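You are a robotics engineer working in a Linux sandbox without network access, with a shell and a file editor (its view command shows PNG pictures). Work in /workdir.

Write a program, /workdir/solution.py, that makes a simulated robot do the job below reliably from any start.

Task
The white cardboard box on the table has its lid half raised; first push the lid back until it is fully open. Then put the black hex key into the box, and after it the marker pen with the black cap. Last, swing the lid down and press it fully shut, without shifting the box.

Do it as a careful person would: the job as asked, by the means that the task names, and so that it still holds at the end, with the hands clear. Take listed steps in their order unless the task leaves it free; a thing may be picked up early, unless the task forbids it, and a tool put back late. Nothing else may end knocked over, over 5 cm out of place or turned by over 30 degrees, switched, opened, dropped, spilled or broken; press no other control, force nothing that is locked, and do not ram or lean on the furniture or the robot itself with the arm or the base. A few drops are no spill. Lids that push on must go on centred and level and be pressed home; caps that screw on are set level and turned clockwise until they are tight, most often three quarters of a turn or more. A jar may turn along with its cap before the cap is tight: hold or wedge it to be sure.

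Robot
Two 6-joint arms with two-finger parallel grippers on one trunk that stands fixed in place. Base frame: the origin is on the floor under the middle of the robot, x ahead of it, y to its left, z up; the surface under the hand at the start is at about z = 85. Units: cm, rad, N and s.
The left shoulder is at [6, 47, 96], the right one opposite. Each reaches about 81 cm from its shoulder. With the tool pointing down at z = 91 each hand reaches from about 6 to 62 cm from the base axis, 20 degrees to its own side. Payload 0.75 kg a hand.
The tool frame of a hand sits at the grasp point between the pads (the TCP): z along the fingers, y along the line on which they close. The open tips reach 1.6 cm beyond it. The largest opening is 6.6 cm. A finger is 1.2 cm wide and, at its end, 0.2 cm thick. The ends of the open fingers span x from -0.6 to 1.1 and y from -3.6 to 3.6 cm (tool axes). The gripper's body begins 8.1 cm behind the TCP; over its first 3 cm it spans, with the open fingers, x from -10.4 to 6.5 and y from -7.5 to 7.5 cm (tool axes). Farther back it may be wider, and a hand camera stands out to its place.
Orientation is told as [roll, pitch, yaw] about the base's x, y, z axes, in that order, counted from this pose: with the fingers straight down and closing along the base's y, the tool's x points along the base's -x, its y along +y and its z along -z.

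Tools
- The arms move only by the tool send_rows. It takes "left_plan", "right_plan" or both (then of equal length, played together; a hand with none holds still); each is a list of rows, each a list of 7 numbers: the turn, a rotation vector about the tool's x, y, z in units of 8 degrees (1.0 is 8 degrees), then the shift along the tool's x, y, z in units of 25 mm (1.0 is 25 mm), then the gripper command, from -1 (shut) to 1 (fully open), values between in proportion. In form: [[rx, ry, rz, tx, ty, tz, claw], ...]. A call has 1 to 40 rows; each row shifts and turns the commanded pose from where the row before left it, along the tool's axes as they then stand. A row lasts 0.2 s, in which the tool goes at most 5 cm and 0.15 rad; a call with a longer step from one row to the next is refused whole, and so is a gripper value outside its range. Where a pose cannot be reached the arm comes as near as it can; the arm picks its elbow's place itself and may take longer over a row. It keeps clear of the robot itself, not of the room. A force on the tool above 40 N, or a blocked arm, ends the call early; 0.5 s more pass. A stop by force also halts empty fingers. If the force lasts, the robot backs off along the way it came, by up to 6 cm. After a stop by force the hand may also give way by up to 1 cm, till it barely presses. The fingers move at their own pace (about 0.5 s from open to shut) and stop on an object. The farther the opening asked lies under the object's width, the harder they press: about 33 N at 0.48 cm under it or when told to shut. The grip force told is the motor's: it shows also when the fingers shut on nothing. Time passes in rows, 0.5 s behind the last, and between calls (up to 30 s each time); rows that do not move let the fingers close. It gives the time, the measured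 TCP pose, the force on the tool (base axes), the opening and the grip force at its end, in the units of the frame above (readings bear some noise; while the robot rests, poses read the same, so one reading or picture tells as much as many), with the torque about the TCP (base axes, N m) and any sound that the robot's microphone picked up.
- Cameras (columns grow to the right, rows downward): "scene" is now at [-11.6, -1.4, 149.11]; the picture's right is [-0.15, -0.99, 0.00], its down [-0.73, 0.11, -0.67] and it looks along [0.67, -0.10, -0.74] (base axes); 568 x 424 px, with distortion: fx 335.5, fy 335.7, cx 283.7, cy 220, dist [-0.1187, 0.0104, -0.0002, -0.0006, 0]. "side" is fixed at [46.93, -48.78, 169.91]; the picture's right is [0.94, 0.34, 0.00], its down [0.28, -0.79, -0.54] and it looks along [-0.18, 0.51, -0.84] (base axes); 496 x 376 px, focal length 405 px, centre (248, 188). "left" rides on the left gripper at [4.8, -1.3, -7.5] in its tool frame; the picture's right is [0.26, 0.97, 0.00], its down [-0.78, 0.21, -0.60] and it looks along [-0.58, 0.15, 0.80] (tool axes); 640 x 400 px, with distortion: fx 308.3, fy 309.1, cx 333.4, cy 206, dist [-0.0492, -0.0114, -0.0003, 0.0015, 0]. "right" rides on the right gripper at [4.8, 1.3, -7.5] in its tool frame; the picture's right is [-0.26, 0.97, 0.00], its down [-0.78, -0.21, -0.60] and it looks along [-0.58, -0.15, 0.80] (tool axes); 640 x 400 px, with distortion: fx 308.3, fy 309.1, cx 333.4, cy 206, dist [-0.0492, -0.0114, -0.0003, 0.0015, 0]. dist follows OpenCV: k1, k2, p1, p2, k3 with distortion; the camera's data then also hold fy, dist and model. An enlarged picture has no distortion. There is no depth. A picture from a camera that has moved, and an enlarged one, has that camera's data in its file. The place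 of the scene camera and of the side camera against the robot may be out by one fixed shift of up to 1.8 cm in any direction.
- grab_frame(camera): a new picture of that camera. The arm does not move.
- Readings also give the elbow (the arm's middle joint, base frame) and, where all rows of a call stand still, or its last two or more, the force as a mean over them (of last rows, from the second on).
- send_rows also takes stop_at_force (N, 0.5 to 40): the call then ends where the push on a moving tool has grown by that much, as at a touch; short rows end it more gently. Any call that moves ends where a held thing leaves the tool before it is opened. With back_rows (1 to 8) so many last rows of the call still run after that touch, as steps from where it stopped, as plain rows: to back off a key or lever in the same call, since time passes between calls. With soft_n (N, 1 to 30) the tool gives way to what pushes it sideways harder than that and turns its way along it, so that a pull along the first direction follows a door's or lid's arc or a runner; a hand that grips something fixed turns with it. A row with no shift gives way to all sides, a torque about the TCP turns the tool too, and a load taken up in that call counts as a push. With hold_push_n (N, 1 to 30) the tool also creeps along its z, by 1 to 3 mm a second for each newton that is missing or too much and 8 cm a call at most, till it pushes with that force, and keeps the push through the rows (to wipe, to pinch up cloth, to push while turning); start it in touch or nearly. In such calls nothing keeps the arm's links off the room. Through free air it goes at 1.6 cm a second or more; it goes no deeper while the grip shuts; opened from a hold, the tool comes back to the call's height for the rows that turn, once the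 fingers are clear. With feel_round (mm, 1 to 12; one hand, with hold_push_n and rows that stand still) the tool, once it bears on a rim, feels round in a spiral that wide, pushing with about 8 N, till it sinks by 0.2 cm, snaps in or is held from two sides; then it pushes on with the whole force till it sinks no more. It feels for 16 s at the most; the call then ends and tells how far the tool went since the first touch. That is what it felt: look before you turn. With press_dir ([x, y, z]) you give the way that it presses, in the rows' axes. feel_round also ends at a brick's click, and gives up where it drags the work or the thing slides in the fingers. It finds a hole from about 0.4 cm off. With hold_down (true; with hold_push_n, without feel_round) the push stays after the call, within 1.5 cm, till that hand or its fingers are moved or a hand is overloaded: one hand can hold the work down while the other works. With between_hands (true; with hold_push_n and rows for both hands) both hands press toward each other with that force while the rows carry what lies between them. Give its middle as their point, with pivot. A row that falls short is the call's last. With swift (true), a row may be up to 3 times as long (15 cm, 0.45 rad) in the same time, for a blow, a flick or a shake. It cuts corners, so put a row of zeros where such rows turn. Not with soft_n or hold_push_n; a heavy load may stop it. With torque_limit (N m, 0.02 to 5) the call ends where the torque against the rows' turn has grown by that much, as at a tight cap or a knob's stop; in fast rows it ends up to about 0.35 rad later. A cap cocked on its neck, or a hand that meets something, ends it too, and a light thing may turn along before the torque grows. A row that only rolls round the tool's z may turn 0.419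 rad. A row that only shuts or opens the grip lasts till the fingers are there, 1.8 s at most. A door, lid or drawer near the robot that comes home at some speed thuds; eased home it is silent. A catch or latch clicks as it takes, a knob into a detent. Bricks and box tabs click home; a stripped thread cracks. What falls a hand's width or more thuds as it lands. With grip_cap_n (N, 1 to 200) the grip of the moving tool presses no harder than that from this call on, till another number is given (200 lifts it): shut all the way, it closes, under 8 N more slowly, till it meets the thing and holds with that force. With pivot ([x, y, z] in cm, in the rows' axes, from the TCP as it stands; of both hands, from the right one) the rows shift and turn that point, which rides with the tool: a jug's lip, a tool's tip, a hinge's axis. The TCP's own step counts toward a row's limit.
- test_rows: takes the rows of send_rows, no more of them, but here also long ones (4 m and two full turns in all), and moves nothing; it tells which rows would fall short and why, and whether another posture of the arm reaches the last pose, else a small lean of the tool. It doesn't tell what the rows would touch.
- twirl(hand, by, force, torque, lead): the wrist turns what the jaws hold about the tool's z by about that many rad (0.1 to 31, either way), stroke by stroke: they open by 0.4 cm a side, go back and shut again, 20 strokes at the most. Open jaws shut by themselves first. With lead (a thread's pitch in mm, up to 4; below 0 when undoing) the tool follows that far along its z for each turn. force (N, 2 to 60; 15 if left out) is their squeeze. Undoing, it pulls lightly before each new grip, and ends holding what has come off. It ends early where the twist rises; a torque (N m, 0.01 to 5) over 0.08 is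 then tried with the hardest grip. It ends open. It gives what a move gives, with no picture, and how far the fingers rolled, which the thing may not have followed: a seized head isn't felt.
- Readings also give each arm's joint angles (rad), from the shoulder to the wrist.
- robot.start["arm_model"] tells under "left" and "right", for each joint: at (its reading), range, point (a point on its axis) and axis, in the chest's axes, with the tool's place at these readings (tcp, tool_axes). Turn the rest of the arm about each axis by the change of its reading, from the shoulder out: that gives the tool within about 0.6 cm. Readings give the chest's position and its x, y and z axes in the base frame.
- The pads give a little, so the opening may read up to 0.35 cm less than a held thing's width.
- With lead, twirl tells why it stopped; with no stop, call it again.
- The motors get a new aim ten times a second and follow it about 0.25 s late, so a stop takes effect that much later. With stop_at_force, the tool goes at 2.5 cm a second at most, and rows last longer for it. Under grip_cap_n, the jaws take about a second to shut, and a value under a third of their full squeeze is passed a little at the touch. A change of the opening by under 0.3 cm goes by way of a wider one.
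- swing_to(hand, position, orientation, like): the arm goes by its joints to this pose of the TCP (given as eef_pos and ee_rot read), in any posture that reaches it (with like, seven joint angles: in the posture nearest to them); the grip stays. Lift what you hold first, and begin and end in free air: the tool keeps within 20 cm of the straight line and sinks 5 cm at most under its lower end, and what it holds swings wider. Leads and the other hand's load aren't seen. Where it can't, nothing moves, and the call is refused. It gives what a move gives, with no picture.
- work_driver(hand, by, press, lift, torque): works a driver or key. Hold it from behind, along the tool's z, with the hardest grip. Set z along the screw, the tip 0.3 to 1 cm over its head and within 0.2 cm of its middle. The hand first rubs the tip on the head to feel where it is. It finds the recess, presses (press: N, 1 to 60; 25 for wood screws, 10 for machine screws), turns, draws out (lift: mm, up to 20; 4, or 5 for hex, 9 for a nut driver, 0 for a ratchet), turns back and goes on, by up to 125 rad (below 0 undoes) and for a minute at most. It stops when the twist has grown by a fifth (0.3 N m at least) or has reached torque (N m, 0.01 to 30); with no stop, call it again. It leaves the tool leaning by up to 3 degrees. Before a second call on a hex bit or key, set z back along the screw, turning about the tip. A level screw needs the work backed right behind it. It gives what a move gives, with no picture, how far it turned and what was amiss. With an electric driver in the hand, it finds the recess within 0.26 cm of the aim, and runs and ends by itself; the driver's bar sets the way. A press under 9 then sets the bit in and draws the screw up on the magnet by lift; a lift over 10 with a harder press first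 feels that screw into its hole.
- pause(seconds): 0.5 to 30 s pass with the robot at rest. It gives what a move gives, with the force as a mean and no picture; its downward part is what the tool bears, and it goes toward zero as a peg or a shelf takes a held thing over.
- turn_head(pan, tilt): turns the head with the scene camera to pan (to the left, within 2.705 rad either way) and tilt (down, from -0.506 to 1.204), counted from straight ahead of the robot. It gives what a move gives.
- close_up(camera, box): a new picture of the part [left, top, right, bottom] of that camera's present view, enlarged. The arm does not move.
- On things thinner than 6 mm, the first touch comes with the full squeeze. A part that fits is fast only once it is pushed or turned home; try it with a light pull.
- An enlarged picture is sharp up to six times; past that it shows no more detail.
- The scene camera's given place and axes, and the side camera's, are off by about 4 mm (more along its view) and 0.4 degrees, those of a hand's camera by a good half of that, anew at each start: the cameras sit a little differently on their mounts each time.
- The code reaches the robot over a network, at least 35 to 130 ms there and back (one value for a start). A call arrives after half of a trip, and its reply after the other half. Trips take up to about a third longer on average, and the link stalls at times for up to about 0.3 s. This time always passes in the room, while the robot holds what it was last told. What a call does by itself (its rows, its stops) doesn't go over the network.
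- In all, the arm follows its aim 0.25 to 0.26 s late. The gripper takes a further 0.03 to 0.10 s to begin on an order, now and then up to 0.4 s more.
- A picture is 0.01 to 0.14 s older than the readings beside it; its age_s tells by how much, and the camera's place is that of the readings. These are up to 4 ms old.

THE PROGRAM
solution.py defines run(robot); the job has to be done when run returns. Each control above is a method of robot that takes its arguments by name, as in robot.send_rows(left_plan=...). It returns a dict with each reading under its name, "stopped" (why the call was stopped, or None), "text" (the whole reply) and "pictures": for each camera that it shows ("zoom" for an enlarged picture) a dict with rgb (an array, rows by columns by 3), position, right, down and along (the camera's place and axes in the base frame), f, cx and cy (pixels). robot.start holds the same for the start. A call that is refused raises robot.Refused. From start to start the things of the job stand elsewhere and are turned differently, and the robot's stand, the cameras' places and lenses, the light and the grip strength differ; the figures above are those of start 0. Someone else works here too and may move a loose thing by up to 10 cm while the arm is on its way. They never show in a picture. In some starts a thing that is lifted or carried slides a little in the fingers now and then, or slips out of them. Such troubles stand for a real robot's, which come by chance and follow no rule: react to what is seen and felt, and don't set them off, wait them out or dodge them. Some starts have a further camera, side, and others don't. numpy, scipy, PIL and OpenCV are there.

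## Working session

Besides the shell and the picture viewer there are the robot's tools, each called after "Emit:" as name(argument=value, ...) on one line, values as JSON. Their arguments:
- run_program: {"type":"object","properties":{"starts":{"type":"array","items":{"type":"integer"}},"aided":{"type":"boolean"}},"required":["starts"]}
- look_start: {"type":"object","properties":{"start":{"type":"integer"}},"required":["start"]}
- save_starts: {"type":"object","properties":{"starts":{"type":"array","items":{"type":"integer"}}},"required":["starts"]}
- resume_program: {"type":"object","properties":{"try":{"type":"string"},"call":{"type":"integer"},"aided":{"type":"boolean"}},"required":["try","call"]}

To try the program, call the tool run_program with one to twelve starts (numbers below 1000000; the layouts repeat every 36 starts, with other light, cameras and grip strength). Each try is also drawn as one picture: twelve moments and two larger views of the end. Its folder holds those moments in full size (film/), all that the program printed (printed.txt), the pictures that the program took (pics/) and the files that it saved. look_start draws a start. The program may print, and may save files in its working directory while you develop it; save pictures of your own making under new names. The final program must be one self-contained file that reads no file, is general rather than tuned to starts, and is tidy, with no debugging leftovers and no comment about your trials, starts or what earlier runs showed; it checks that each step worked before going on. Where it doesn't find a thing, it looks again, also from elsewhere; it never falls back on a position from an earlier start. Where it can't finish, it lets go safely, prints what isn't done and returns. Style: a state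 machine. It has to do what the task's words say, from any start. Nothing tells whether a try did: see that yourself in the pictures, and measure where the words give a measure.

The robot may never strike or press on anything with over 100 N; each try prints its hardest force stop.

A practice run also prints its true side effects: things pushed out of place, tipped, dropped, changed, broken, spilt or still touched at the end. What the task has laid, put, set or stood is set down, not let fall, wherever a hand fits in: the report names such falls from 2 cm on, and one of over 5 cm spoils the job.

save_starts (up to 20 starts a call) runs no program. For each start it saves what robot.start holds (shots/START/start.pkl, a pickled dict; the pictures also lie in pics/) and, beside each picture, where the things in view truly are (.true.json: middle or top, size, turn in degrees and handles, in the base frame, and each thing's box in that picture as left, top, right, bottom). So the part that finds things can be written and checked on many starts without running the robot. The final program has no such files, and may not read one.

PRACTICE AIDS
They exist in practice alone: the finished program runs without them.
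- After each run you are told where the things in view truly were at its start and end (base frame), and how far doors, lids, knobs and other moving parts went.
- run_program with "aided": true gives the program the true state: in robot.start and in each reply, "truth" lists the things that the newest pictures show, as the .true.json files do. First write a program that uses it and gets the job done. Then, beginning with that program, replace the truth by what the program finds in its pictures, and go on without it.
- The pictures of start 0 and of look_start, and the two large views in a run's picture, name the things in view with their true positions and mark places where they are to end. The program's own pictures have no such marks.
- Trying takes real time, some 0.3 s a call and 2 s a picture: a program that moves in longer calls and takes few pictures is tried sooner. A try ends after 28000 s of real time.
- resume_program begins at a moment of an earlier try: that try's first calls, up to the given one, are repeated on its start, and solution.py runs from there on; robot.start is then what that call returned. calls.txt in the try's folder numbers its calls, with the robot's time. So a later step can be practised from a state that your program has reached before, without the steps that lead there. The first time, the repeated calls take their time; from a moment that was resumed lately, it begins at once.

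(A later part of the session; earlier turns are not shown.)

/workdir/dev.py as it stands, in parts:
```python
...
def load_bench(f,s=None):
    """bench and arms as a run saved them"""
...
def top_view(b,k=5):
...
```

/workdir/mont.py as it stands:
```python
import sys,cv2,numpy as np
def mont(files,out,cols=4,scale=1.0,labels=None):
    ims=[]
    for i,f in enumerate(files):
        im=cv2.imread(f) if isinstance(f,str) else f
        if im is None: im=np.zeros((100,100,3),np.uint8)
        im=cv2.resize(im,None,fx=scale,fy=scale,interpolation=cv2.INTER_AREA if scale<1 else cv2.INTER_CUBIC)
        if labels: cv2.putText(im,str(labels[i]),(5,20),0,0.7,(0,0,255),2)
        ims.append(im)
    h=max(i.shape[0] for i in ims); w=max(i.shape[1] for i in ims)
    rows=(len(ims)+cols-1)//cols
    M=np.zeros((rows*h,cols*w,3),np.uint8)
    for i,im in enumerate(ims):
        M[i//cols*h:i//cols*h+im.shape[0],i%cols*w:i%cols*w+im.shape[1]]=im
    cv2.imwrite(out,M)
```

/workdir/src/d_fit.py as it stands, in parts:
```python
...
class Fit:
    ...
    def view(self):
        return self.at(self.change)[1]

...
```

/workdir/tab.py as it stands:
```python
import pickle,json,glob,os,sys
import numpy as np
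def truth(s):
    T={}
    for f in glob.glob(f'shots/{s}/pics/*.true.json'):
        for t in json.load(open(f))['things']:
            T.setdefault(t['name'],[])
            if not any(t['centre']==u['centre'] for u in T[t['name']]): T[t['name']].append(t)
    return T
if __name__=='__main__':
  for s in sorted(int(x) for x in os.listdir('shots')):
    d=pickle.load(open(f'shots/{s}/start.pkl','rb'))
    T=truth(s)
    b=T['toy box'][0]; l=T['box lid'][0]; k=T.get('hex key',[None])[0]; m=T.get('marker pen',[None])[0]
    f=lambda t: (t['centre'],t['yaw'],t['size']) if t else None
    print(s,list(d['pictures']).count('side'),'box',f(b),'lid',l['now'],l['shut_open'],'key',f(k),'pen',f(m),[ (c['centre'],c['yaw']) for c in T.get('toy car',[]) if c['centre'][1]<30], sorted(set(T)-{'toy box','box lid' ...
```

Emit:
run_program(starts=[3,4,5,6,7,8,11,12,20,25,29,34], aided=true)

```text
start 3: the program ran to its end; ended at 15 s after 11 calls; force stops 0; side effects: none; picture: runs/013_start3/film.png
truly, at the start (base frame, cm): box lid middle [39.9, 6.9, 99.7], turned to 74.9 degrees (shut 0.0, open 150.0); hex key middle [35.8, -21.9, 85.2], turned 60.0 degrees; toy box middle [42.9, 9.4, 89.3], turned 131.0 degrees; marker pen middle [40.7, -34.6, 85.9], turned 161.0 degrees; front left wheel middle [37.3, 32.5, 87.8], turned to 0.1 degrees (shut 0.0, open 360.0); car roof middle [43.2, 36.1, 93.3], turned -90.0 degrees; bonnet screw middle [38.5, 36.2, 90.7], turned -90.0 degrees; front right wheel middle [52.9, -22.7, 89.7], turned to 0.0 degrees (shut 0.0, open 360.0); rear left wheel middle [47.2, 32.4, 89.4], turned to 0.1 degrees (shut 0.0, open 360.0); toy car middle [41.9, 36.2, 90.4], turned -90.0 degrees; car roof middle [59.7, -19.4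, 94.1], turned -35.0 degrees; rear right wheel middle [58.6, -14.5, 89.7], turned to 0.0 degrees (shut 0.0, open 360.0); toy car middle [58.7, -20.8, 91.5], turned -35.0 degrees; front left wheel middle [53.5, 32.5, 90.5], turned to 0.3 degrees (shut 0.0, open 360.0); front left wheel middle [58.9, -26.9, 89.7], turned to 0.0 degrees (shut 0.0, open 360.0)
truly, at the end (base frame, cm): box lid middle [39.9, 6.9, 99.7], turned to 74.9 degrees (shut 0.0, open 150.0); hex key middle [35.8, -21.9, 85.2], turned 60.0 degrees; toy box middle [42.9, 9.4, 89.3], turned 131.0 degrees; marker pen middle [40.7, -34.6, 85.9], turned 161.0 degrees; car roof middle [40.4, 49.9, 93.3], turned -91.0 degrees; front left wheel middle [34.4, 46.3, 87.8], turned to 0.1 degrees (shut 0.0, open 360.0); toy car middle [39.1, 49.9, 90.4], turned -91.0 degrees; car roof middle [43.2, 36.1, 93.3], turned -90.0 degrees; rear left wheel middle [44.3, 46.2, 89.4], turned to 0.1 degrees (shut 0.0, open 360.0); toy car middle [41.9, 36.2, 90.4], turned -90.0 degrees; front left wheel middle [37.3, 32.5, 87.8], turned to 0.1 degrees (shut 0.0, open 360.0); front left wheel middle [50.6, 46.1, 90.5], turned to 0.3 degrees (shut 0.0, open 360.0); car roof middle [56.5, 49.7, 95.9], turned -91.0 degrees; rear left wheel middle [47.2, 32.4, 89.4], turned to 0.1 degrees (shut 0.0, open 360.0); toy car middle [55.2, 49.7, 93.0], turned -91.0 degrees; car roof middle [59.3, 36.1, 95.9], turned -90.0 degrees
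truly, parts that move: box lid turns from 0 (shut) to 150 (open) degrees: 74.9 at the start, 74.9 to 74.9 on the way, 74.9 at the end; front left wheel turns from 0 (shut) to 360 (open) degrees: 0.1 at the start, 0.1 to 0.1 on the way, 0.1 at the end; front right wheel turns from 0 (shut) to 360 (open) degrees: 0 at the start, 0 to 0 on the way, 0 at the end; rear left wheel turns from 0 (shut) to 360 (open) degrees: 0.1 at the start, 0.1 to 0.1 on the way, 0.1 at the end; rear right wheel turns from 0 (shut) to 360 (open) degrees: 0 at the start, 0 to 0 on the way, 0 at the end; front left wheel turns from 0 (shut) to 360 (open) degrees: 0.3 at the start, 0.3 to 0.3 on the way, 0.3 at the end; front left wheel turns from 0 (shut) to 360 (open) degrees: 0 at the start, 0 to 0 on the way, 0 at the end; rear left wheel turns from 0 (shut) to 360 (open) degrees: 0.1 at the start, 0.1 to 0.1 on the way, 0.1 at the end

start 4: the program ran to its end; ended at 15 s after 11 calls; force stops 0; side effects: none; picture: runs/013_start4/film.png
truly, at the start (base frame, cm): box lid middle [50.2, 8.7, 99.7], turned to 74.9 degrees (shut 0.0, open 150.0); hex key middle [45.8, -14.8, 85.2], turned -144.0 degrees; toy box middle [47.9, 5.5, 89.3], turned -36.0 degrees; marker pen middle [40.4, -33.5, 85.9], turned -130.0 degrees; front left wheel middle [42.3, 32.5, 87.8], turned to 0.1 degrees (shut 0.0, open 360.0); bonnet screw middle [43.5, 36.2, 90.7], turned -90.0 degrees; car roof middle [48.2, 36.1, 93.3], turned -90.0 degrees; toy car middle [46.9, 36.2, 90.4], turned -90.0 degrees; rear left wheel middle [52.2, 32.4, 89.4], turned to 0.1 degrees (shut 0.0, open 360.0); front right wheel middle [57.9, -22.7, 89.7], turned to 0.0 degrees (shut 0.0, open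 360.0); car roof middle [64.7, -19.4, 94.1], turned -35.0 degrees; rear right wheel middle [63.6, -14.5, 89.7], turned to 0.0 degrees (shut 0.0, open 360.0)
truly, at the end (base frame, cm): box lid middle [50.2, 8.7, 99.7], turned to 74.9 degrees (shut 0.0, open 150.0); hex key middle [45.8, -14.8, 85.2], turned -144.0 degrees; toy box middle [47.9, 5.5, 89.3], turned -36.0 degrees; marker pen middle [40.4, -33.5, 85.9], turned -130.0 degrees; car roof middle [45.4, 49.9, 93.3], turned -91.0 degrees; front left wheel middle [39.4, 46.3, 87.8], turned to 0.1 degrees (shut 0.0, open 360.0); toy car middle [44.1, 49.9, 90.4], turned -91.0 degrees; car roof middle [48.2, 36.1, 93.3], turned -90.0 degrees; rear left wheel middle [49.3, 46.2, 89.4], turned to 0.1 degrees (shut 0.0, open 360.0); toy car middle [46.9, 36.2, 90.4], turned -90.0 degrees; front left wheel middle [42.3, 32.5, 87.8], turned to 0.1 degrees (shut 0.0, open 360.0); front left wheel middle [55.6, 46.1, 90.5], turned to 0.3 degrees (shut 0.0, open 360.0); car roof middle [61.5, 49.7, 95.9], turned -91.0 degrees; rear left wheel middle [52.2, 32.4, 89.4], turned to 0.1 degrees (shut 0.0, open 360.0); toy car middle [60.2, 49.7, 93.0], turned -91.0 degrees; front left wheel middle [58.5, 32.5, 90.5], turned to 0.3 degrees (shut 0.0, open 360.0)
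truly, parts that move: box lid turns from 0 (shut) to 150 (open) degrees: 74.9 at the start, 74.9 to 74.9 on the way, 74.9 at the end; front left wheel turns from 0 (shut) to 360 (open) degrees: 0.1 at the start, 0.1 to 0.1 on the way, 0.1 at the end; rear left wheel turns from 0 (shut) to 360 (open) degrees: 0.1 at the start, 0.1 to 0.1 on the way, 0.1 at the end; front right wheel turns from 0 (shut) to 360 (open) degrees: 0 at the start, 0 to 0 on the way, 0 at the end; rear right wheel turns from 0 (shut) to 360 (open) degrees: 0 at the start, 0 to 0 on the way, 0 at the end; front left wheel turns from 0 (shut) to 360 (open) degrees: 0.1 at the start, 0.1 to 0.1 on the way, 0.1 at the end; rear left wheel turns from 0 (shut) to 360 (open) degrees: 0.1 at the start, 0.1 to 0.1 on the way, 0.1 at the end; front left wheel turns from 0 (shut) to 360 (open) degrees: 0.1 at the start, 0.1 to 0.1 on the way, 0.1 at the end

start 5: the program ran to its end; ended at 15 s after 12 calls; force stops 0; side effects: none; picture: runs/013_start5/film.png
truly, at the start (base frame, cm): box lid middle [52.8, 15.4, 99.7], turned to 74.9 degrees (shut 0.0, open 150.0); hex key middle [49.1, -7.9, 85.2], turned -14.0 degrees; toy box middle [54.4, 19.0, 89.3], turned 156.0 degrees; marker pen middle [49.8, -27.8, 85.9], turned -178.0 degrees; front left wheel middle [47.3, 37.5, 87.8], turned to 0.1 degrees (shut 0.0, open 360.0); car roof middle [53.2, 41.1, 93.3], turned -90.0 degrees; toy car middle [51.9, 41.2, 90.4], turned -90.0 degrees; rear left wheel middle [57.2, 37.4, 89.4], turned to 0.1 degrees (shut 0.0, open 360.0); front right wheel middle [62.9, -17.7, 89.7], turned to 0.0 degrees (shut 0.0, open 360.0); front left wheel middle [44.4, 51.3, 87.8], turned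 to 0.1 degrees (shut 0.0, open 360.0)
truly, at the end (base frame, cm): box lid middle [52.8, 15.4, 99.7], turned to 74.9 degrees (shut 0.0, open 150.0); hex key middle [49.1, -7.9, 85.2], turned -14.0 degrees; toy box middle [54.4, 19.0, 89.3], turned 156.0 degrees; marker pen middle [49.8, -27.8, 85.9], turned -178.0 degrees; car roof middle [50.4, 54.9, 93.3], turned -91.0 degrees; front left wheel middle [44.4, 51.3, 87.8], turned to 0.1 degrees (shut 0.0, open 360.0); car roof middle [53.2, 41.1, 93.3], turned -90.0 degrees; toy car middle [49.1, 54.9, 90.4], turned -91.0 degrees; front left wheel middle [47.3, 37.5, 87.8], turned to 0.1 degrees (shut 0.0, open 360.0); toy car middle [51.9, 41.2, 90.4], turned -90.0 degrees; rear left wheel middle [54.3, 51.2, 89.4], turned to 0.1 degrees (shut 0.0, open 360.0); rear left wheel middle [57.2, 37.4, 89.4], turned to 0.1 degrees (shut 0.0, open 360.0); front left wheel middle [60.6, 51.1, 90.5], turned to 0.3 degrees (shut 0.0, open 360.0); car roof middle [66.5, 54.7, 95.9], turned -91.0 degrees; front left wheel middle [63.5, 37.5, 90.5], turned to 0.3 degrees (shut 0.0, open 360.0)
truly, parts that move: box lid turns from 0 (shut) to 150 (open) degrees: 74.9 at the start, 74.9 to 74.9 on the way, 74.9 at the end; front left wheel turns from 0 (shut) to 360 (open) degrees: 0.1 at the start, 0.1 to 0.1 on the way, 0.1 at the end; rear left wheel turns from 0 (shut) to 360 (open) degrees: 0.1 at the start, 0.1 to 0.1 on the way, 0.1 at the end; front right wheel turns from 0 (shut) to 360 (open) degrees: 0 at the start, 0 to 0 on the way, 0 at the end; front left wheel turns from 0 (shut) to 360 (open) degrees: 0.1 at the start, 0.1 to 0.1 on the way, 0.1 at the end; rear left wheel turns from 0 (shut) to 360 (open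) degrees: 0.1 at the start, 0.1 to 0.1 on the way, 0.1 at the end; rear left wheel turns from 0 (shut) to 360 (open) degrees: 0.1 at the start, 0.1 to 0.1 on the way, 0.1 at the end; front left wheel turns from 0 (shut) to 360 (open) degrees: 0.3 at the start, 0.3 to 0.3 on the way, 0.3 at the end

start 6: the program ran to its end; ended at 18 s after 13 calls; force stops 0; side effects: none; picture: runs/013_start6/film.png
truly, at the start (base frame, cm): box lid middle [45.2, 6.0, 99.7], turned to 74.9 degrees (shut 0.0, open 150.0); hex key middle [54.9, -5.9, 85.2], turned 166.0 degrees; toy box middle [41.3, 6.2, 89.3], turned -92.0 degrees; marker pen middle [46.6, -32.7, 85.9], turned 93.0 degrees; front right wheel middle [57.9, -12.7, 89.7], turned to 0.0 degrees (shut 0.0, open 360.0); front left wheel middle [42.3, 42.5, 87.8], turned to 0.1 degrees (shut 0.0, open 360.0); car roof middle [48.2, 46.1, 93.3], turned -90.0 degrees; car roof middle [64.7, -9.4, 94.1], turned -35.0 degrees
truly, at the end (base frame, cm): box lid middle [45.2, 6.0, 99.7], turned to 74.9 degrees (shut 0.0, open 150.0); hex key middle [54.9, -5.9, 85.2], turned 166.0 degrees; toy box middle [41.3, 6.2, 89.3], turned -92.0 degrees; marker pen middle [46.6, -32.7, 85.9], turned 93.0 degrees; car roof middle [48.2, 46.1, 93.3], turned -90.0 degrees; car roof middle [45.4, 59.9, 93.3], turned -91.0 degrees; front left wheel middle [39.5, 56.3, 87.8], turned to 0.1 degrees (shut 0.0, open 360.0); front left wheel middle [42.3, 42.5, 87.8], turned to 0.1 degrees (shut 0.0, open 360.0); toy car middle [46.9, 46.1, 90.4], turned -90.0 degrees; toy car middle [44.1, 59.9, 90.4], turned -91.0 degrees; rear left wheel middle [49.3, 56.2, 89.4], turned to 0.1 degrees (shut 0.0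, open 360.0); rear left wheel middle [52.2, 42.4, 89.4], turned to 0.1 degrees (shut 0.0, open 360.0); front left wheel middle [55.6, 56.1, 90.5], turned to 0.3 degrees (shut 0.0, open 360.0); front left wheel middle [58.5, 42.5, 90.5], turned to 0.3 degrees (shut 0.0, open 360.0); car roof middle [61.5, 59.7, 95.9], turned -91.0 degrees; car roof middle [64.3, 46.1, 95.9], turned -90.0 degrees
truly, parts that move: box lid turns from 0 (shut) to 150 (open) degrees: 74.9 at the start, 74.9 to 74.9 on the way, 74.9 at the end; front right wheel turns from 0 (shut) to 360 (open) degrees: 0 at the start, 0 to 0 on the way, 0 at the end; front left wheel turns from 0 (shut) to 360 (open) degrees: 0.1 at the start, 0.1 to 0.1 on the way, 0.1 at the end; front left wheel turns from 0 (shut) to 360 (open) degrees: 0.1 at the start, 0.1 to 0.1 on the way, 0.1 at the end; rear left wheel turns from 0 (shut) to 360 (open) degrees: 0.1 at the start, 0.1 to 0.1 on the way, 0.1 at the end; front left wheel turns from 0 (shut) to 360 (open) degrees: 0.1 at the start, 0.1 to 0.1 on the way, 0.1 at the end; front left wheel turns from 0 (shut) to 360 (open) degrees: 0.3 at the start, 0.3 to 0.3 on the way, 0.3 at the end; rear left wheel turns from 0 (shut) to 360 (open) degrees: 0.1 at the start, 0.1 to 0.1 on the way, 0.1 at the end

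start 7: the program ran to its end; ended at 15 s after 11 calls; force stops 0; side effects: none; picture: runs/013_start7/film.png
truly, at the start (base frame, cm): box lid middle [43.5, 9.8, 99.7], turned to 74.9 degrees (shut 0.0, open 150.0); hex key middle [44.0, -4.1, 85.2], turned 82.0 degrees; toy box middle [43.0, 13.7, 89.3], turned -172.0 degrees; marker pen middle [36.7, -33.5, 85.9], turned 83.0 degrees; front left wheel middle [42.3, 32.5, 87.8], turned to 0.1 degrees (shut 0.0, open 360.0); bonnet screw middle [43.5, 36.2, 90.7], turned -90.0 degrees; car roof middle [48.2, 36.1, 93.3], turned -90.0 degrees; toy car middle [46.9, 36.2, 90.4], turned -90.0 degrees; rear left wheel middle [52.2, 32.4, 89.4], turned to 0.1 degrees (shut 0.0, open 360.0); front right wheel middle [57.9, -22.7, 89.7], turned to 0.0 degrees (shut 0.0, open 360.0); bonnet screw middle [61.8, -23.5, 92.3], turned -35.0 degrees; front left wheel middle [39.4, 46.3, 87.8], turned to 0.1 degrees (shut 0.0, open 360.0); car roof middle [64.7, -19.4, 94.1], turned -35.0 degrees; roof screw middle [65.1, -18.8, 94.2], turned -35.0 degrees; front left wheel middle [58.5, 32.5, 90.5], turned to 0.3 degrees (shut 0.0, open 360.0)
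truly, at the end (base frame, cm): box lid middle [43.5, 9.8, 99.7], turned to 74.9 degrees (shut 0.0, open 150.0); hex key middle [44.0, -4.1, 85.2], turned 82.0 degrees; toy box middle [43.0, 13.7, 89.3], turned -172.0 degrees; marker pen middle [36.7, -33.5, 85.9], turned 83.0 degrees; car roof middle [45.4, 49.9, 93.3], turned -91.0 degrees; front left wheel middle [39.4, 46.3, 87.8], turned to 0.1 degrees (shut 0.0, open 360.0); toy car middle [44.1, 49.9, 90.4], turned -91.0 degrees; car roof middle [48.2, 36.1, 93.3], turned -90.0 degrees; rear left wheel middle [49.3, 46.2, 89.4], turned to 0.1 degrees (shut 0.0, open 360.0); toy car middle [46.9, 36.2, 90.4], turned -90.0 degrees; front left wheel middle [42.3, 32.5, 87.8], turned to 0.1 degrees (shut 0.0, open 360.0); front left wheel middle [55.6, 46.1, 90.5], turned to 0.3 degrees (shut 0.0, open 360.0); rear left wheel middle [52.2, 32.4, 89.4], turned to 0.1 degrees (shut 0.0, open 360.0); car roof middle [61.5, 49.7, 95.9], turned -91.0 degrees; toy car middle [60.2, 49.7, 93.0], turned -91.0 degrees; front left wheel middle [58.5, 32.5, 90.5], turned to 0.3 degrees (shut 0.0, open 360.0)
truly, parts that move: box lid turns from 0 (shut) to 150 (open) degrees: 74.9 at the start, 74.9 to 74.9 on the way, 74.9 at the end; front left wheel turns from 0 (shut) to 360 (open) degrees: 0.1 at the start, 0.1 to 0.1 on the way, 0.1 at the end; rear left wheel turns from 0 (shut) to 360 (open) degrees: 0.1 at the start, 0.1 to 0.1 on the way, 0.1 at the end; front right wheel turns from 0 (shut) to 360 (open) degrees: 0 at the start, 0 to 0 on the way, 0 at the end; front left wheel turns from 0 (shut) to 360 (open) degrees: 0.1 at the start, 0.1 to 0.1 on the way, 0.1 at the end; front left wheel turns from 0 (shut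) to 360 (open) degrees: 0.3 at the start, 0.3 to 0.3 on the way, 0.3 at the end; rear left wheel turns from 0 (shut) to 360 (open) degrees: 0.1 at the start, 0.1 to 0.1 on the way, 0.1 at the end; rear left wheel turns from 0 (shut) to 360 (open) degrees: 0.1 at the start, 0.1 to 0.1 on the way, 0.1 at the end

start 8: the program ran to its end; ended at 16 s after 12 calls; force stops 0; side effects: none; picture: runs/013_start8/film.png
truly, at the start (base frame, cm): box lid middle [47.5, 7.4, 99.7], turned to 74.9 degrees (shut 0.0, open 150.0); hex key middle [52.8, -29.9, 85.2], turned 91.0 degrees; toy box middle [51.3, 6.4, 89.3], turned 75.0 degrees; marker pen middle [48.5, -45.0, 85.9], turned -139.0 degrees; front right wheel middle [39.6, 48.7, 87.8], turned to 0.1 degrees (shut 0.0, open 360.0); bonnet screw middle [40.7, 45.0, 90.7], turned -91.0 degrees; car roof middle [45.4, 44.9, 93.3], turned -91.0 degrees; front right wheel middle [57.9, -27.7, 89.7], turned to 0.0 degrees (shut 0.0, open 360.0); toy car middle [44.1, 44.9, 90.4], turned -91.0 degrees
truly, at the end (base frame, cm): box lid middle [47.5, 7.4, 99.7], turned to 74.9 degrees (shut 0.0, open 150.0); hex key middle [52.8, -29.9, 85.2], turned 91.0 degrees; toy box middle [51.3, 6.4, 89.3], turned 75.0 degrees; marker pen middle [48.5, -45.0, 85.9], turned -139.0 degrees; bonnet screw middle [40.7, 45.0, 90.7], turned -91.0 degrees; car roof middle [45.4, 44.9, 93.3], turned -91.0 degrees; front right wheel middle [39.6, 48.7, 87.8], turned to 0.1 degrees (shut 0.0, open 360.0); front left wheel middle [39.4, 41.3, 87.8], turned to 0.1 degrees (shut 0.0, open 360.0); toy car middle [44.1, 44.9, 90.4], turned -91.0 degrees; front right wheel middle [42.3, 34.9, 87.8], turned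 to 0.1 degrees (shut 0.0, open 360.0); car roof middle [48.2, 31.1, 93.3], turned -90.0 degrees; rear left wheel middle [49.3, 41.2, 89.4], turned to 0.1 degrees (shut 0.0, open 360.0); toy car middle [46.9, 31.2, 90.4], turned -90.0 degrees; front left wheel middle [42.3, 27.5, 87.8], turned to 0.1 degrees (shut 0.0, open 360.0); front left wheel middle [55.6, 41.1, 90.5], turned to 0.3 degrees (shut 0.0, open 360.0); car roof middle [61.5, 44.7, 95.9], turned -91.0 degrees
truly, parts that move: box lid turns from 0 (shut) to 150 (open) degrees: 74.9 at the start, 74.9 to 74.9 on the way, 74.9 at the end; front right wheel turns from 0 (shut) to 360 (open) degrees: 0.1 at the start, 0.1 to 0.1 on the way, 0.1 at the end; front right wheel turns from 0 (shut) to 360 (open) degrees: 0 at the start, 0 to 0 on the way, 0 at the end; front right wheel turns from 0 (shut) to 360 (open) degrees: 0 at the start, 0 to 0 on the way, 0 at the end; front left wheel turns from 0 (shut) to 360 (open) degrees: 0.1 at the start, 0.1 to 0.1 on the way, 0.1 at the end; front right wheel turns from 0 (shut) to 360 (open) degrees: 0.1 at the start, 0.1 to 0.1 on the way, 0.1 at the end; rear left wheel turns from 0 (shut) to 360 (open) degrees: 0.1 at the start, 0.1 to 0.1 on the way, 0.1 at the end; front left wheel turns from 0 (shut) to 360 (open) degrees: 0.1 at the start, 0.1 to 0.1 on the way, 0.1 at the end

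start 11: the program ran to its end; ended at 15 s after 11 calls; force stops 0; side effects: none; picture: runs/013_start11/film.png
truly, at the start (base frame, cm): box lid middle [53.0, 6.6, 99.7], turned to 74.9 degrees (shut 0.0, open 150.0); hex key middle [51.9, -28.1, 85.2], turned 1.0 degrees; toy box middle [54.9, 10.0, 89.3], turned 151.0 degrees; marker pen middle [49.1, -33.6, 85.9], turned -172.0 degrees; front right wheel middle [44.6, 53.7, 87.8], turned to 0.1 degrees (shut 0.0, open 360.0); car roof middle [50.4, 49.9, 93.3], turned -91.0 degrees; toy car middle [49.1, 49.9, 90.4], turned -91.0 degrees; front left wheel middle [44.4, 46.3, 87.8], turned to 0.1 degrees (shut 0.0, open 360.0); rear right wheel middle [54.5, 53.5, 89.4], turned to 0.1 degrees (shut 0.0, open 360.0); rear left wheel middle [54.3, 46.1, 89.4], turned to 0.1 degrees (shut 0.0, open 360.0); front right wheel middle [60.8, 53.5, 90.5], turned to 0.3 degrees (shut 0.0, open 360.0); car roof middle [53.2, 36.1, 93.3], turned -90.0 degrees
truly, at the end (base frame, cm): box lid middle [53.0, 6.6, 99.7], turned to 74.9 degrees (shut 0.0, open 150.0); hex key middle [51.9, -28.1, 85.2], turned 1.0 degrees; toy box middle [54.9, 10.0, 89.3], turned 151.0 degrees; marker pen middle [49.1, -33.6, 85.9], turned -172.0 degrees; car roof middle [50.4, 49.9, 93.3], turned -91.0 degrees; front left wheel middle [44.4, 46.3, 87.8], turned to 0.1 degrees (shut 0.0, open 360.0); front right wheel middle [44.6, 53.7, 87.8], turned to 0.1 degrees (shut 0.0, open 360.0); toy car middle [49.1, 49.9, 90.4], turned -91.0 degrees; car roof middle [53.2, 36.1, 93.3], turned -90.0 degrees; front left wheel middle [47.3, 32.5, 87.8], turned to 0.1 degrees (shut 0.0, open 360.0); rear left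 wheel middle [54.3, 46.1, 89.4], turned to 0.1 degrees (shut 0.0, open 360.0); toy car middle [51.9, 36.1, 90.4], turned -90.0 degrees; rear right wheel middle [54.5, 53.5, 89.4], turned to 0.1 degrees (shut 0.0, open 360.0); front left wheel middle [60.6, 46.1, 90.5], turned to 0.3 degrees (shut 0.0, open 360.0); rear left wheel middle [57.2, 32.4, 89.4], turned to 0.1 degrees (shut 0.0, open 360.0); front right wheel middle [60.8, 53.5, 90.5], turned to 0.3 degrees (shut 0.0, open 360.0)
truly, parts that move: box lid turns from 0 (shut) to 150 (open) degrees: 74.9 at the start, 74.9 to 74.9 on the way, 74.9 at the end; front right wheel turns from 0 (shut) to 360 (open) degrees: 0.1 at the start, 0.1 to 0.1 on the way, 0.1 at the end; front left wheel turns from 0 (shut) to 360 (open) degrees: 0.1 at the start, 0.1 to 0.1 on the way, 0.1 at the end; rear right wheel turns from 0 (shut) to 360 (open) degrees: 0.1 at the start, 0.1 to 0.1 on the way, 0.1 at the end; rear left wheel turns from 0 (shut) to 360 (open) degrees: 0.1 at the start, 0.1 to 0.1 on the way, 0.1 at the end; front right wheel turns from 0 (shut) to 360 (open) degrees: 0.3 at the start, 0.3 to 0.3 on the way, 0.3 at the end; front right wheel turns from 0 (shut) to 360 (open) degrees: 0.1 at the start, 0.1 to 0.1 on the way, 0.1 at the end; front left wheel turns from 0 (shut) to 360 (open) degrees: 0.1 at the start, 0.1 to 0.1 on the way, 0.1 at the end

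start 12: the program ran to its end; ended at 15 s after 11 calls; force stops 0; side effects: none; picture: runs/013_start12/film.png
truly, at the start (base frame, cm): box lid middle [48.4, 8.5, 99.7], turned to 74.9 degrees (shut 0.0, open 150.0); hex key middle [54.2, -6.9, 85.2], turned 7.0 degrees; toy box middle [52.3, 8.2, 89.3], turned 86.0 degrees; marker pen middle [54.0, -25.9, 85.9], turned 14.0 degrees; car roof middle [50.4, 49.9, 93.3], turned -91.0 degrees; toy car middle [49.1, 49.9, 90.4], turned -91.0 degrees; front left wheel middle [44.4, 46.3, 87.8], turned to 0.1 degrees (shut 0.0, open 360.0); rear right wheel middle [54.4, 53.5, 89.4], turned to 0.1 degrees (shut 0.0, open 360.0); rear left wheel middle [54.3, 46.2, 89.4], turned to 0.1 degrees (shut 0.0, open 360.0); front right wheel middle [60.8, 53.5, 90.5], turned to 0.3 degrees (shut 0.0, open 360.0)
truly, at the end (base frame, cm): box lid middle [48.4, 8.5, 99.7], turned to 74.9 degrees (shut 0.0, open 150.0); hex key middle [54.2, -6.9, 85.2], turned 7.0 degrees; toy box middle [52.3, 8.2, 89.3], turned 86.0 degrees; marker pen middle [54.0, -25.9, 85.9], turned 14.0 degrees; car roof middle [50.4, 49.9, 93.3], turned -91.0 degrees; front left wheel middle [44.4, 46.3, 87.8], turned to 0.1 degrees (shut 0.0, open 360.0); toy car middle [49.1, 49.9, 90.4], turned -91.0 degrees; car roof middle [53.2, 36.1, 93.3], turned -90.0 degrees; front left wheel middle [47.3, 32.5, 87.8], turned to 0.1 degrees (shut 0.0, open 360.0); rear left wheel middle [54.3, 46.2, 89.4], turned to 0.1 degrees (shut 0.0, open 360.0); toy car middle [51.9, 36.2, 90.4], turned -90.0 degrees; rear right wheel middle [54.4, 53.5, 89.4], turned to 0.1 degrees (shut 0.0, open 360.0); front left wheel middle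 [60.6, 46.1, 90.5], turned to 0.3 degrees (shut 0.0, open 360.0); front right wheel middle [60.8, 53.5, 90.5], turned to 0.3 degrees (shut 0.0, open 360.0); rear left wheel middle [57.2, 32.4, 89.4], turned to 0.1 degrees (shut 0.0, open 360.0); car roof middle [66.5, 49.7, 95.9], turned -91.0 degrees
truly, parts that move: box lid turns from 0 (shut) to 150 (open) degrees: 74.9 at the start, 74.9 to 74.9 on the way, 74.9 at the end; front left wheel turns from 0 (shut) to 360 (open) degrees: 0.1 at the start, 0.1 to 0.1 on the way, 0.1 at the end; rear right wheel turns from 0 (shut) to 360 (open) degrees: 0.1 at the start, 0.1 to 0.1 on the way, 0.1 at the end; rear left wheel turns from 0 (shut) to 360 (open) degrees: 0.1 at the start, 0.1 to 0.1 on the way, 0.1 at the end; front right wheel turns from 0 (shut) to 360 (open) degrees: 0.3 at the start, 0.3 to 0.3 on the way, 0.3 at the end; front left wheel turns from 0 (shut) to 360 (open) degrees: 0.1 at the start, 0.1 to 0.1 on the way, 0.1 at the end; front left wheel turns from 0 (shut) to 360 (open) degrees: 0.1 at the start, 0.1 to 0.1 on the way, 0.1 at the end; rear left wheel turns from 0 (shut) to 360 (open) degrees: 0.1 at the start, 0.1 to 0.1 on the way, 0.1 at the end

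start 20: the program ran to its end; ended at 15 s after 12 calls; force stops 0; side effects: none; picture: runs/013_start20/film.png
truly, at the start (base frame, cm): box lid middle [48.9, 0.3, 99.7], turned to 74.9 degrees (shut 0.0, open 150.0); hex key middle [52.8, -18.6, 85.2], turned 161.0 degrees; toy box middle [47.9, 4.1, 89.3], turned -165.0 degrees; marker pen middle [54.0, -33.2, 85.9], turned -166.0 degrees; front right wheel middle [57.9, -22.7, 89.7], turned to 0.0 degrees (shut 0.0, open 360.0); front left wheel middle [42.3, 32.5, 87.8], turned to 0.1 degrees (shut 0.0, open 360.0); car roof middle [48.2, 36.1, 93.3], turned -90.0 degrees; car roof middle [64.7, -19.4, 94.1], turned -35.0 degrees; toy car middle [63.7, -20.8, 91.5], turned -35.0 degrees; toy car middle [46.9, 36.1, 90.4], turned -90.0 degrees; rear left wheel middle [52.2, 32.4, 89.4], turned to 0.1 degrees (shut 0.0, open 360.0); rear right wheel middle [63.6, -14.5, 89.7], turned to 0.0 degrees (shut 0.0, open 360.0)
truly, at the end (base frame, cm): box lid middle [48.9, 0.3, 99.7], turned to 74.9 degrees (shut 0.0, open 150.0); hex key middle [52.8, -18.6, 85.2], turned 161.0 degrees; toy box middle [47.9, 4.1, 89.3], turned -165.0 degrees; marker pen middle [54.0, -33.2, 85.9], turned -166.0 degrees; car roof middle [45.4, 49.9, 93.3], turned -91.0 degrees; front left wheel middle [39.4, 46.3, 87.8], turned to 0.1 degrees (shut 0.0, open 360.0); toy car middle [44.1, 49.9, 90.4], turned -91.0 degrees; car roof middle [48.2, 36.1, 93.3], turned -90.0 degrees; rear left wheel middle [49.3, 46.2, 89.4], turned to 0.1 degrees (shut 0.0, open 360.0); toy car middle [46.9, 36.1, 90.4], turned -90.0 degrees; front left wheel middle [42.3, 32.5, 87.8], turned to 0.1 degrees (shut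 0.0, open 360.0); front left wheel middle [55.6, 46.1, 90.5], turned to 0.3 degrees (shut 0.0, open 360.0); rear left wheel middle [52.2, 32.4, 89.4], turned to 0.1 degrees (shut 0.0, open 360.0); car roof middle [61.5, 49.7, 95.9], turned -91.0 degrees; toy car middle [60.2, 49.7, 93.0], turned -91.0 degrees; front left wheel middle [58.5, 32.5, 90.5], turned to 0.3 degrees (shut 0.0, open 360.0)
truly, parts that move: box lid turns from 0 (shut) to 150 (open) degrees: 74.9 at the start, 74.9 to 74.9 on the way, 74.9 at the end; front right wheel turns from 0 (shut) to 360 (open) degrees: 0 at the start, 0 to 0 on the way, 0 at the end; front left wheel turns from 0 (shut) to 360 (open) degrees: 0.1 at the start, 0.1 to 0.1 on the way, 0.1 at the end; rear left wheel turns from 0 (shut) to 360 (open) degrees: 0.1 at the start, 0.1 to 0.1 on the way, 0.1 at the end; rear right wheel turns from 0 (shut) to 360 (open) degrees: 0 at the start, 0 to 0 on the way, 0 at the end; front left wheel turns from 0 (shut) to 360 (open) degrees: 0.1 at the start, 0.1 to 0.1 on the way, 0.1 at the end; rear left wheel turns from 0 (shut) to 360 (open) degrees: 0.1 at the start, 0.1 to 0.1 on the way, 0.1 at the end; front left wheel turns from 0 (shut) to 360 (open) degrees: 0.1 at the start, 0.1 to 0.1 on the way, 0.1 at the end

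start 25: the program ran to its end; ended at 12 s after 9 calls; force stops 0; side effects: none; picture: runs/013_start25/film.png
truly, at the start (base frame, cm): box lid middle [48.2, 18.7, 99.7], turned to 74.9 degrees (shut 0.0, open 150.0); hex key middle [51.5, -24.1, 85.2], turned -168.0 degrees; toy box middle [47.1, 15.0, 89.3], turned -17.0 degrees; marker pen middle [52.8, -32.4, 85.9], turned -11.0 degrees; car roof middle [48.2, 31.1, 93.3], turned -90.0 degrees; front left wheel middle [42.3, 27.5, 87.8], turned to 0.1 degrees (shut 0.0, open 360.0); toy car middle [46.9, 31.2, 90.4], turned -90.0 degrees; rear left wheel middle [52.2, 27.4, 89.4], turned to 0.1 degrees (shut 0.0, open 360.0); front left wheel middle [39.4, 41.3, 87.8], turned to 0.1 degrees (shut 0.0, open 360.0); car roof middle [45.4, 44.9, 93.3], turned -91.0 degrees; front left wheel middle [58.5, 27.5, 90.5], turned to 0.3 degrees (shut 0.0, open 360.0); rear left wheel middle [49.3, 41.2, 89.4], turned to 0.1 degrees (shut 0.0, open 360.0); toy car middle [44.1, 44.9, 90.4], turned -91.0 degrees; car roof middle [64.3, 31.1, 95.9], turned -90.0 degrees; front left wheel middle [55.6, 41.1, 90.5], turned to 0.3 degrees (shut 0.0, open 360.0); toy car middle [63.0, 31.1, 93.0], turned -90.0 degrees
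truly, at the end (base frame, cm): box lid middle [48.2, 18.7, 99.7], turned to 74.9 degrees (shut 0.0, open 150.0); hex key middle [51.5, -24.1, 85.2], turned -168.0 degrees; toy box middle [47.1, 15.0, 89.3], turned -17.0 degrees; marker pen middle [52.8, -32.4, 85.9], turned -11.0 degrees; car roof middle [45.4, 44.9, 93.3], turned -91.0 degrees; front left wheel middle [39.4, 41.3, 87.8], turned to 0.1 degrees (shut 0.0, open 360.0); toy car middle [44.1, 44.9, 90.4], turned -91.0 degrees; car roof middle [48.2, 31.1, 93.3], turned -90.0 degrees; rear left wheel middle [49.3, 41.2, 89.4], turned to 0.1 degrees (shut 0.0, open 360.0); toy car middle [46.9, 31.2, 90.4], turned -90.0 degrees; front left wheel middle [42.3, 27.5, 87.8], turned to 0.1 degrees (shut 0.0, open 360.0); front left wheel middle [55.6, 41.1, 90.5], turned to 0.3 degrees (shut 0.0, open 360.0); car roof middle [61.5, 44.7, 95.9], turned -91.0 degrees; toy car middle [60.2, 44.7, 93.0], turned -91.0 degrees; rear left wheel middle [52.2, 27.4, 89.4], turned to 0.1 degrees (shut 0.0, open 360.0); front right wheel middle [57.9, -27.7, 89.7], turned to 0.0 degrees (shut 0.0, open 360.0)
truly, parts that move: box lid turns from 0 (shut) to 150 (open) degrees: 74.9 at the start, 74.9 to 74.9 on the way, 74.9 at the end; front left wheel turns from 0 (shut) to 360 (open) degrees: 0.1 at the start, 0.1 to 0.1 on the way, 0.1 at the end; rear left wheel turns from 0 (shut) to 360 (open) degrees: 0.1 at the start, 0.1 to 0.1 on the way, 0.1 at the end; front left wheel turns from 0 (shut) to 360 (open) degrees: 0.1 at the start, 0.1 to 0.1 on the way, 0.1 at the end; front left wheel turns from 0 (shut) to 360 (open) degrees: 0.3 at the start, 0.3 to 0.3 on the way, 0.3 at the end; rear left wheel turns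 from 0 (shut) to 360 (open) degrees: 0.1 at the start, 0.1 to 0.1 on the way, 0.1 at the end; front left wheel turns from 0 (shut) to 360 (open) degrees: 0.3 at the start, 0.3 to 0.3 on the way, 0.3 at the end; front right wheel turns from 0 (shut) to 360 (open) degrees: 0 at the start, 0 to 0 on the way, 0 at the end

start 29: the program ran to its end; ended at 15 s after 12 calls; force stops 0; side effects: none; picture: runs/013_start29/film.png
truly, at the start (base frame, cm): box lid middle [46.8, 13.8, 99.7], turned to 74.9 degrees (shut 0.0, open 150.0); hex key middle [48.8, -10.4, 85.2], turned 38.0 degrees; toy box middle [47.7, 17.6, 89.3], turned 166.0 degrees; marker pen middle [37.8, -18.2, 85.9], turned -86.0 degrees; bonnet screw middle [43.5, 36.2, 90.7], turned -90.0 degrees; front left wheel middle [42.3, 32.5, 87.8], turned to 0.1 degrees (shut 0.0, open 360.0); car roof middle [48.2, 36.1, 93.3], turned -90.0 degrees; toy car middle [46.9, 36.1, 90.4], turned -90.0 degrees; rear left wheel middle [52.2, 32.4, 89.4], turned to 0.1 degrees (shut 0.0, open 360.0); front left wheel middle [39.4, 46.3, 87.8], turned to 0.1 degrees (shut 0.0, open 360.0); front left wheel middle [58.5, 32.5, 90.5], turned to 0.3 degrees (shut 0.0, open 360.0); bonnet screw middle [59.7, 36.1, 93.3], turned -90.0 degrees; car roof middle [45.4, 49.9, 93.3], turned -91.0 degrees; front right wheel middle [57.9, -22.7, 89.7], turned to 0.0 degrees (shut 0.0, open 360.0); rear left wheel middle [49.3, 46.2, 89.4], turned to 0.1 degrees (shut 0.0, open 360.0); toy car middle [44.1, 49.9, 90.4], turned -91.0 degrees
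truly, at the end (base frame, cm): box lid middle [46.8, 13.8, 99.7], turned to 74.9 degrees (shut 0.0, open 150.0); hex key middle [48.8, -10.4, 85.2], turned 38.0 degrees; toy box middle [47.7, 17.6, 89.3], turned 166.0 degrees; marker pen middle [37.8, -18.2, 85.9], turned -86.0 degrees; car roof middle [45.4, 49.9, 93.3], turned -91.0 degrees; front left wheel middle [39.4, 46.3, 87.8], turned to 0.1 degrees (shut 0.0, open 360.0); toy car middle [44.1, 49.9, 90.4], turned -91.0 degrees; car roof middle [48.2, 36.1, 93.3], turned -90.0 degrees; rear left wheel middle [49.3, 46.2, 89.4], turned to 0.1 degrees (shut 0.0, open 360.0); toy car middle [46.9, 36.1, 90.4], turned -90.0 degrees; front left wheel middle [42.3, 32.5, 87.8], turned to 0.1 degrees (shut 0.0, open 360.0); front left wheel middle [55.6, 46.1, 90.5], turned to 0.3 degrees (shut 0.0, open 360.0); rear left wheel middle [52.2, 32.4, 89.4], turned to 0.1 degrees (shut 0.0, open 360.0); car roof middle [61.5, 49.7, 95.9], turned -91.0 degrees; toy car middle [60.2, 49.7, 93.0], turned -91.0 degrees; bonnet screw middle [59.7, 36.1, 93.3], turned -90.0 degrees
truly, parts that move: box lid turns from 0 (shut) to 150 (open) degrees: 74.9 at the start, 74.9 to 74.9 on the way, 74.9 at the end; front left wheel turns from 0 (shut) to 360 (open) degrees: 0.1 at the start, 0.1 to 0.1 on the way, 0.1 at the end; rear left wheel turns from 0 (shut) to 360 (open) degrees: 0.1 at the start, 0.1 to 0.1 on the way, 0.1 at the end; front left wheel turns from 0 (shut) to 360 (open) degrees: 0.1 at the start, 0.1 to 0.1 on the way, 0.1 at the end; front left wheel turns from 0 (shut) to 360 (open) degrees: 0.3 at the start, 0.3 to 0.3 on the way, 0.3 at the end; front right wheel turns from 0 (shut) to 360 (open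) degrees: 0 at the start, 0 to 0 on the way, 0 at the end; rear left wheel turns from 0 (shut) to 360 (open) degrees: 0.1 at the start, 0.1 to 0.1 on the way, 0.1 at the end; front left wheel turns from 0 (shut) to 360 (open) degrees: 0.3 at the start, 0.3 to 0.3 on the way, 0.3 at the end

start 34: the program ran to its end; ended at 15 s after 12 calls; force stops 0; side effects: none; picture: runs/013_start34/film.png
truly, at the start (base frame, cm): box lid middle [48.8, 9.5, 99.7], turned to 74.9 degrees (shut 0.0, open 150.0); hex key middle [39.0, -8.3, 85.2], turned -120.0 degrees; toy box middle [49.6, 5.7, 89.3], turned 12.0 degrees; marker pen middle [41.2, -21.9, 85.9], turned 163.0 degrees; front right wheel middle [39.6, 58.7, 87.8], turned to 0.1 degrees (shut 0.0, open 360.0); car roof middle [45.4, 54.9, 93.3], turned -91.0 degrees; toy car middle [44.1, 54.9, 90.4], turned -91.0 degrees; front left wheel middle [39.4, 51.3, 87.8], turned to 0.1 degrees (shut 0.0, open 360.0); rear right wheel middle [49.4, 58.5, 89.4], turned to 0.1 degrees (shut 0.0, open 360.0); rear left wheel middle [49.3, 51.2, 89.4], turned to 0.1 degrees (shut 0.0, open 360.0); front right wheel middle [42.3, 44.9, 87.8], turned to 0.1 degrees (shut 0.0, open 360.0); front right wheel middle [55.8, 58.5, 90.5], turned to 0.3 degrees (shut 0.0, open 360.0); car roof middle [48.2, 41.1, 93.3], turned -90.0 degrees; front right wheel middle [57.9, -17.7, 89.7], turned to 0.0 degrees (shut 0.0, open 360.0); front left wheel middle [55.6, 51.1, 90.5], turned to 0.3 degrees (shut 0.0, open 360.0); toy car middle [46.9, 41.2, 90.4], turned -90.0 degrees
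truly, at the end (base frame, cm): box lid middle [48.8, 9.5, 99.7], turned to 74.9 degrees (shut 0.0, open 150.0); hex key middle [39.0, -8.3, 85.2], turned -120.0 degrees; toy box middle [49.6, 5.7, 89.3], turned 12.0 degrees; marker pen middle [41.2, -21.9, 85.9], turned 163.0 degrees; car roof middle [45.4, 54.9, 93.3], turned -91.0 degrees; car roof middle [48.2, 41.1, 93.3], turned -90.0 degrees; front left wheel middle [39.4, 51.3, 87.8], turned to 0.1 degrees (shut 0.0, open 360.0); front right wheel middle [42.3, 44.9, 87.8], turned to 0.1 degrees (shut 0.0, open 360.0); toy car middle [44.1, 54.9, 90.4], turned -91.0 degrees; front left wheel middle [42.3, 37.5, 87.8], turned to 0.1 degrees (shut 0.0, open 360.0); front right wheel middle [39.6, 58.7, 87.8], turned to 0.1 degrees (shut 0.0, open 360.0); toy car middle [46.9, 41.2, 90.4], turned -90.0 degrees; rear left wheel middle [49.3, 51.2, 89.4], turned to 0.1 degrees (shut 0.0, open 360.0); rear right wheel middle [49.4, 58.5, 89.4], turned to 0.1 degrees (shut 0.0, open 360.0); rear left wheel middle [52.2, 37.4, 89.4], turned to 0.1 degrees (shut 0.0, open 360.0); front left wheel middle [55.6, 51.1, 90.5], turned to 0.3 degrees (shut 0.0, open 360.0)
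truly, parts that move: box lid turns from 0 (shut) to 150 (open) degrees: 74.9 at the start, 74.9 to 74.9 on the way, 74.9 at the end; front right wheel turns from 0 (shut) to 360 (open) degrees: 0.1 at the start, 0.1 to 0.1 on the way, 0.1 at the end; front left wheel turns from 0 (shut) to 360 (open) degrees: 0.1 at the start, 0.1 to 0.1 on the way, 0.1 at the end; rear right wheel turns from 0 (shut) to 360 (open) degrees: 0.1 at the start, 0.1 to 0.1 on the way, 0.1 at the end; rear left wheel turns from 0 (shut) to 360 (open) degrees: 0.1 at the start, 0.1 to 0.1 on the way, 0.1 at the end; front right wheel turns from 0 (shut) to 360 (open) degrees: 0.1 at the start, 0.1 to 0.1 on the way, 0.1 at the end; front right wheel turns from 0 (shut) to 360 (open) degrees: 0.3 at the start, 0.3 to 0.3 on the way, 0.3 at the end; front right wheel turns from 0 (shut) to 360 (open) degrees: 0 at the start, 0 to 0 on the way, 0 at the end
```

```bash
cd /workdir && for s in 3 4 5 6 7 8 11 12 20 25 29 34; do echo "$s: $(grep -E 'measure_box|find ' runs/013_start$s/log.txt | sed -E 's/.*(sc [0-9.]+ \| err [^z]*).*/\1/; s/.*measure_box.*(lid [0-9.]+ \| err .*) true.*(q [0-9.]+).*/\1 \2/; s/.*find None.*/None/' | tr '\n' ';')"; done
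python - <<'E'
from dev import *
ims=[]
for s in (3,4,5,6,7,8,11,12,20,25,29,34):
    b,arms=load_bench(glob.glob(f'runs/013_start{s}/bench_*.pkl')[0])
    t=top_view(b,4)[70:290,140:600]; v=b.view.rgb[...,::-1][90:330,70:530].copy()
    ims.append(np.vstack([v,t]))
mont(ims,'v/a.png',4,0.85,labels=[3,4,5,6,7,8,11,12,20,25,29,34])
E
```

```text
3: lid 75.0 | err [0.59 0.42] -0.5 q 0.86;sc 1.00 | err [0.21 0.3 ] -0 ;sc 1.00 | err [0.37 0.23] -2 ;
4: lid 75.7 | err [ 0.3 -0.4] 0.4 q 0.92;sc 1.00 | err [ 0.43 -0.57] 0 ;sc 0.93 | err [ 0.26 -0.54] -2 ;
5: lid 75.2 | err [-0.42 -0.13] -0.2 q 0.87;sc 1.00 | err [-0.81  0.07] 0 ;sc 1.00 | err [-0.72 -0.15] -2 ;
6: lid 74.1 | err [1.32 1.1 ] 0.2 q 0.90;None;sc 0.97 | err [1.26 0.88] -2 ;
7: lid 74.6 | err [ 1.22 -1.54] -0.4 q 0.84;sc 1.00 | err [ 0.91 -1.53] -0 ;sc 0.99 | err [ 0.69 -1.8 ] -2 ;
8: lid 75.0 | err [-0.59  1.18] -0.2 q 0.85;sc 1.00 | err [-0.88  1.2 ] -0 ;sc 0.95 | err [-1.18  1.46] -1 ;
11: lid 75.1 | err [-0.22 -0.9 ] -0.5 q 0.87;sc 1.00 | err [-1.03 -0.67] -1 ;sc 1.00 | err [-0.88 -0.81] -2 ;
12: lid 74.8 | err [0.97 0.15] -0.1 q 0.86;sc 1.00 | err [0.42 0.22] 1 ;sc 0.98 | err [0.61 0.42] -3 ;
20: lid 74.6 | err [ 0.9  -0.21] 0.3 q 0.79;sc 1.00 | err [0.49 0.03] -0 ;sc 0.99 | err [ 0.49 -0.08] -1 ;
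25: lid 74.8 | err [ 0.88 -0.17] 0.3 q 0.86;sc 1.00 | err [ 0.79 -0.22] -0 ;sc 0.81 | err [ 0.88 -0.13] -0 ;
29: lid 74.7 | err [ 0.98 -0.79] 0.4 q 0.79;sc 1.00 | err [ 0.64 -0.84] -0 ;sc 0.98 | err [ 0.97 -0.94] 2 ;
34: lid 74.3 | err [-1.    0.49] 0.3 q 0.85;sc 1.00 | err [-1.25  0.35] 1 ;sc 0.99 | err [-1.18  0.48] -1 ;
```

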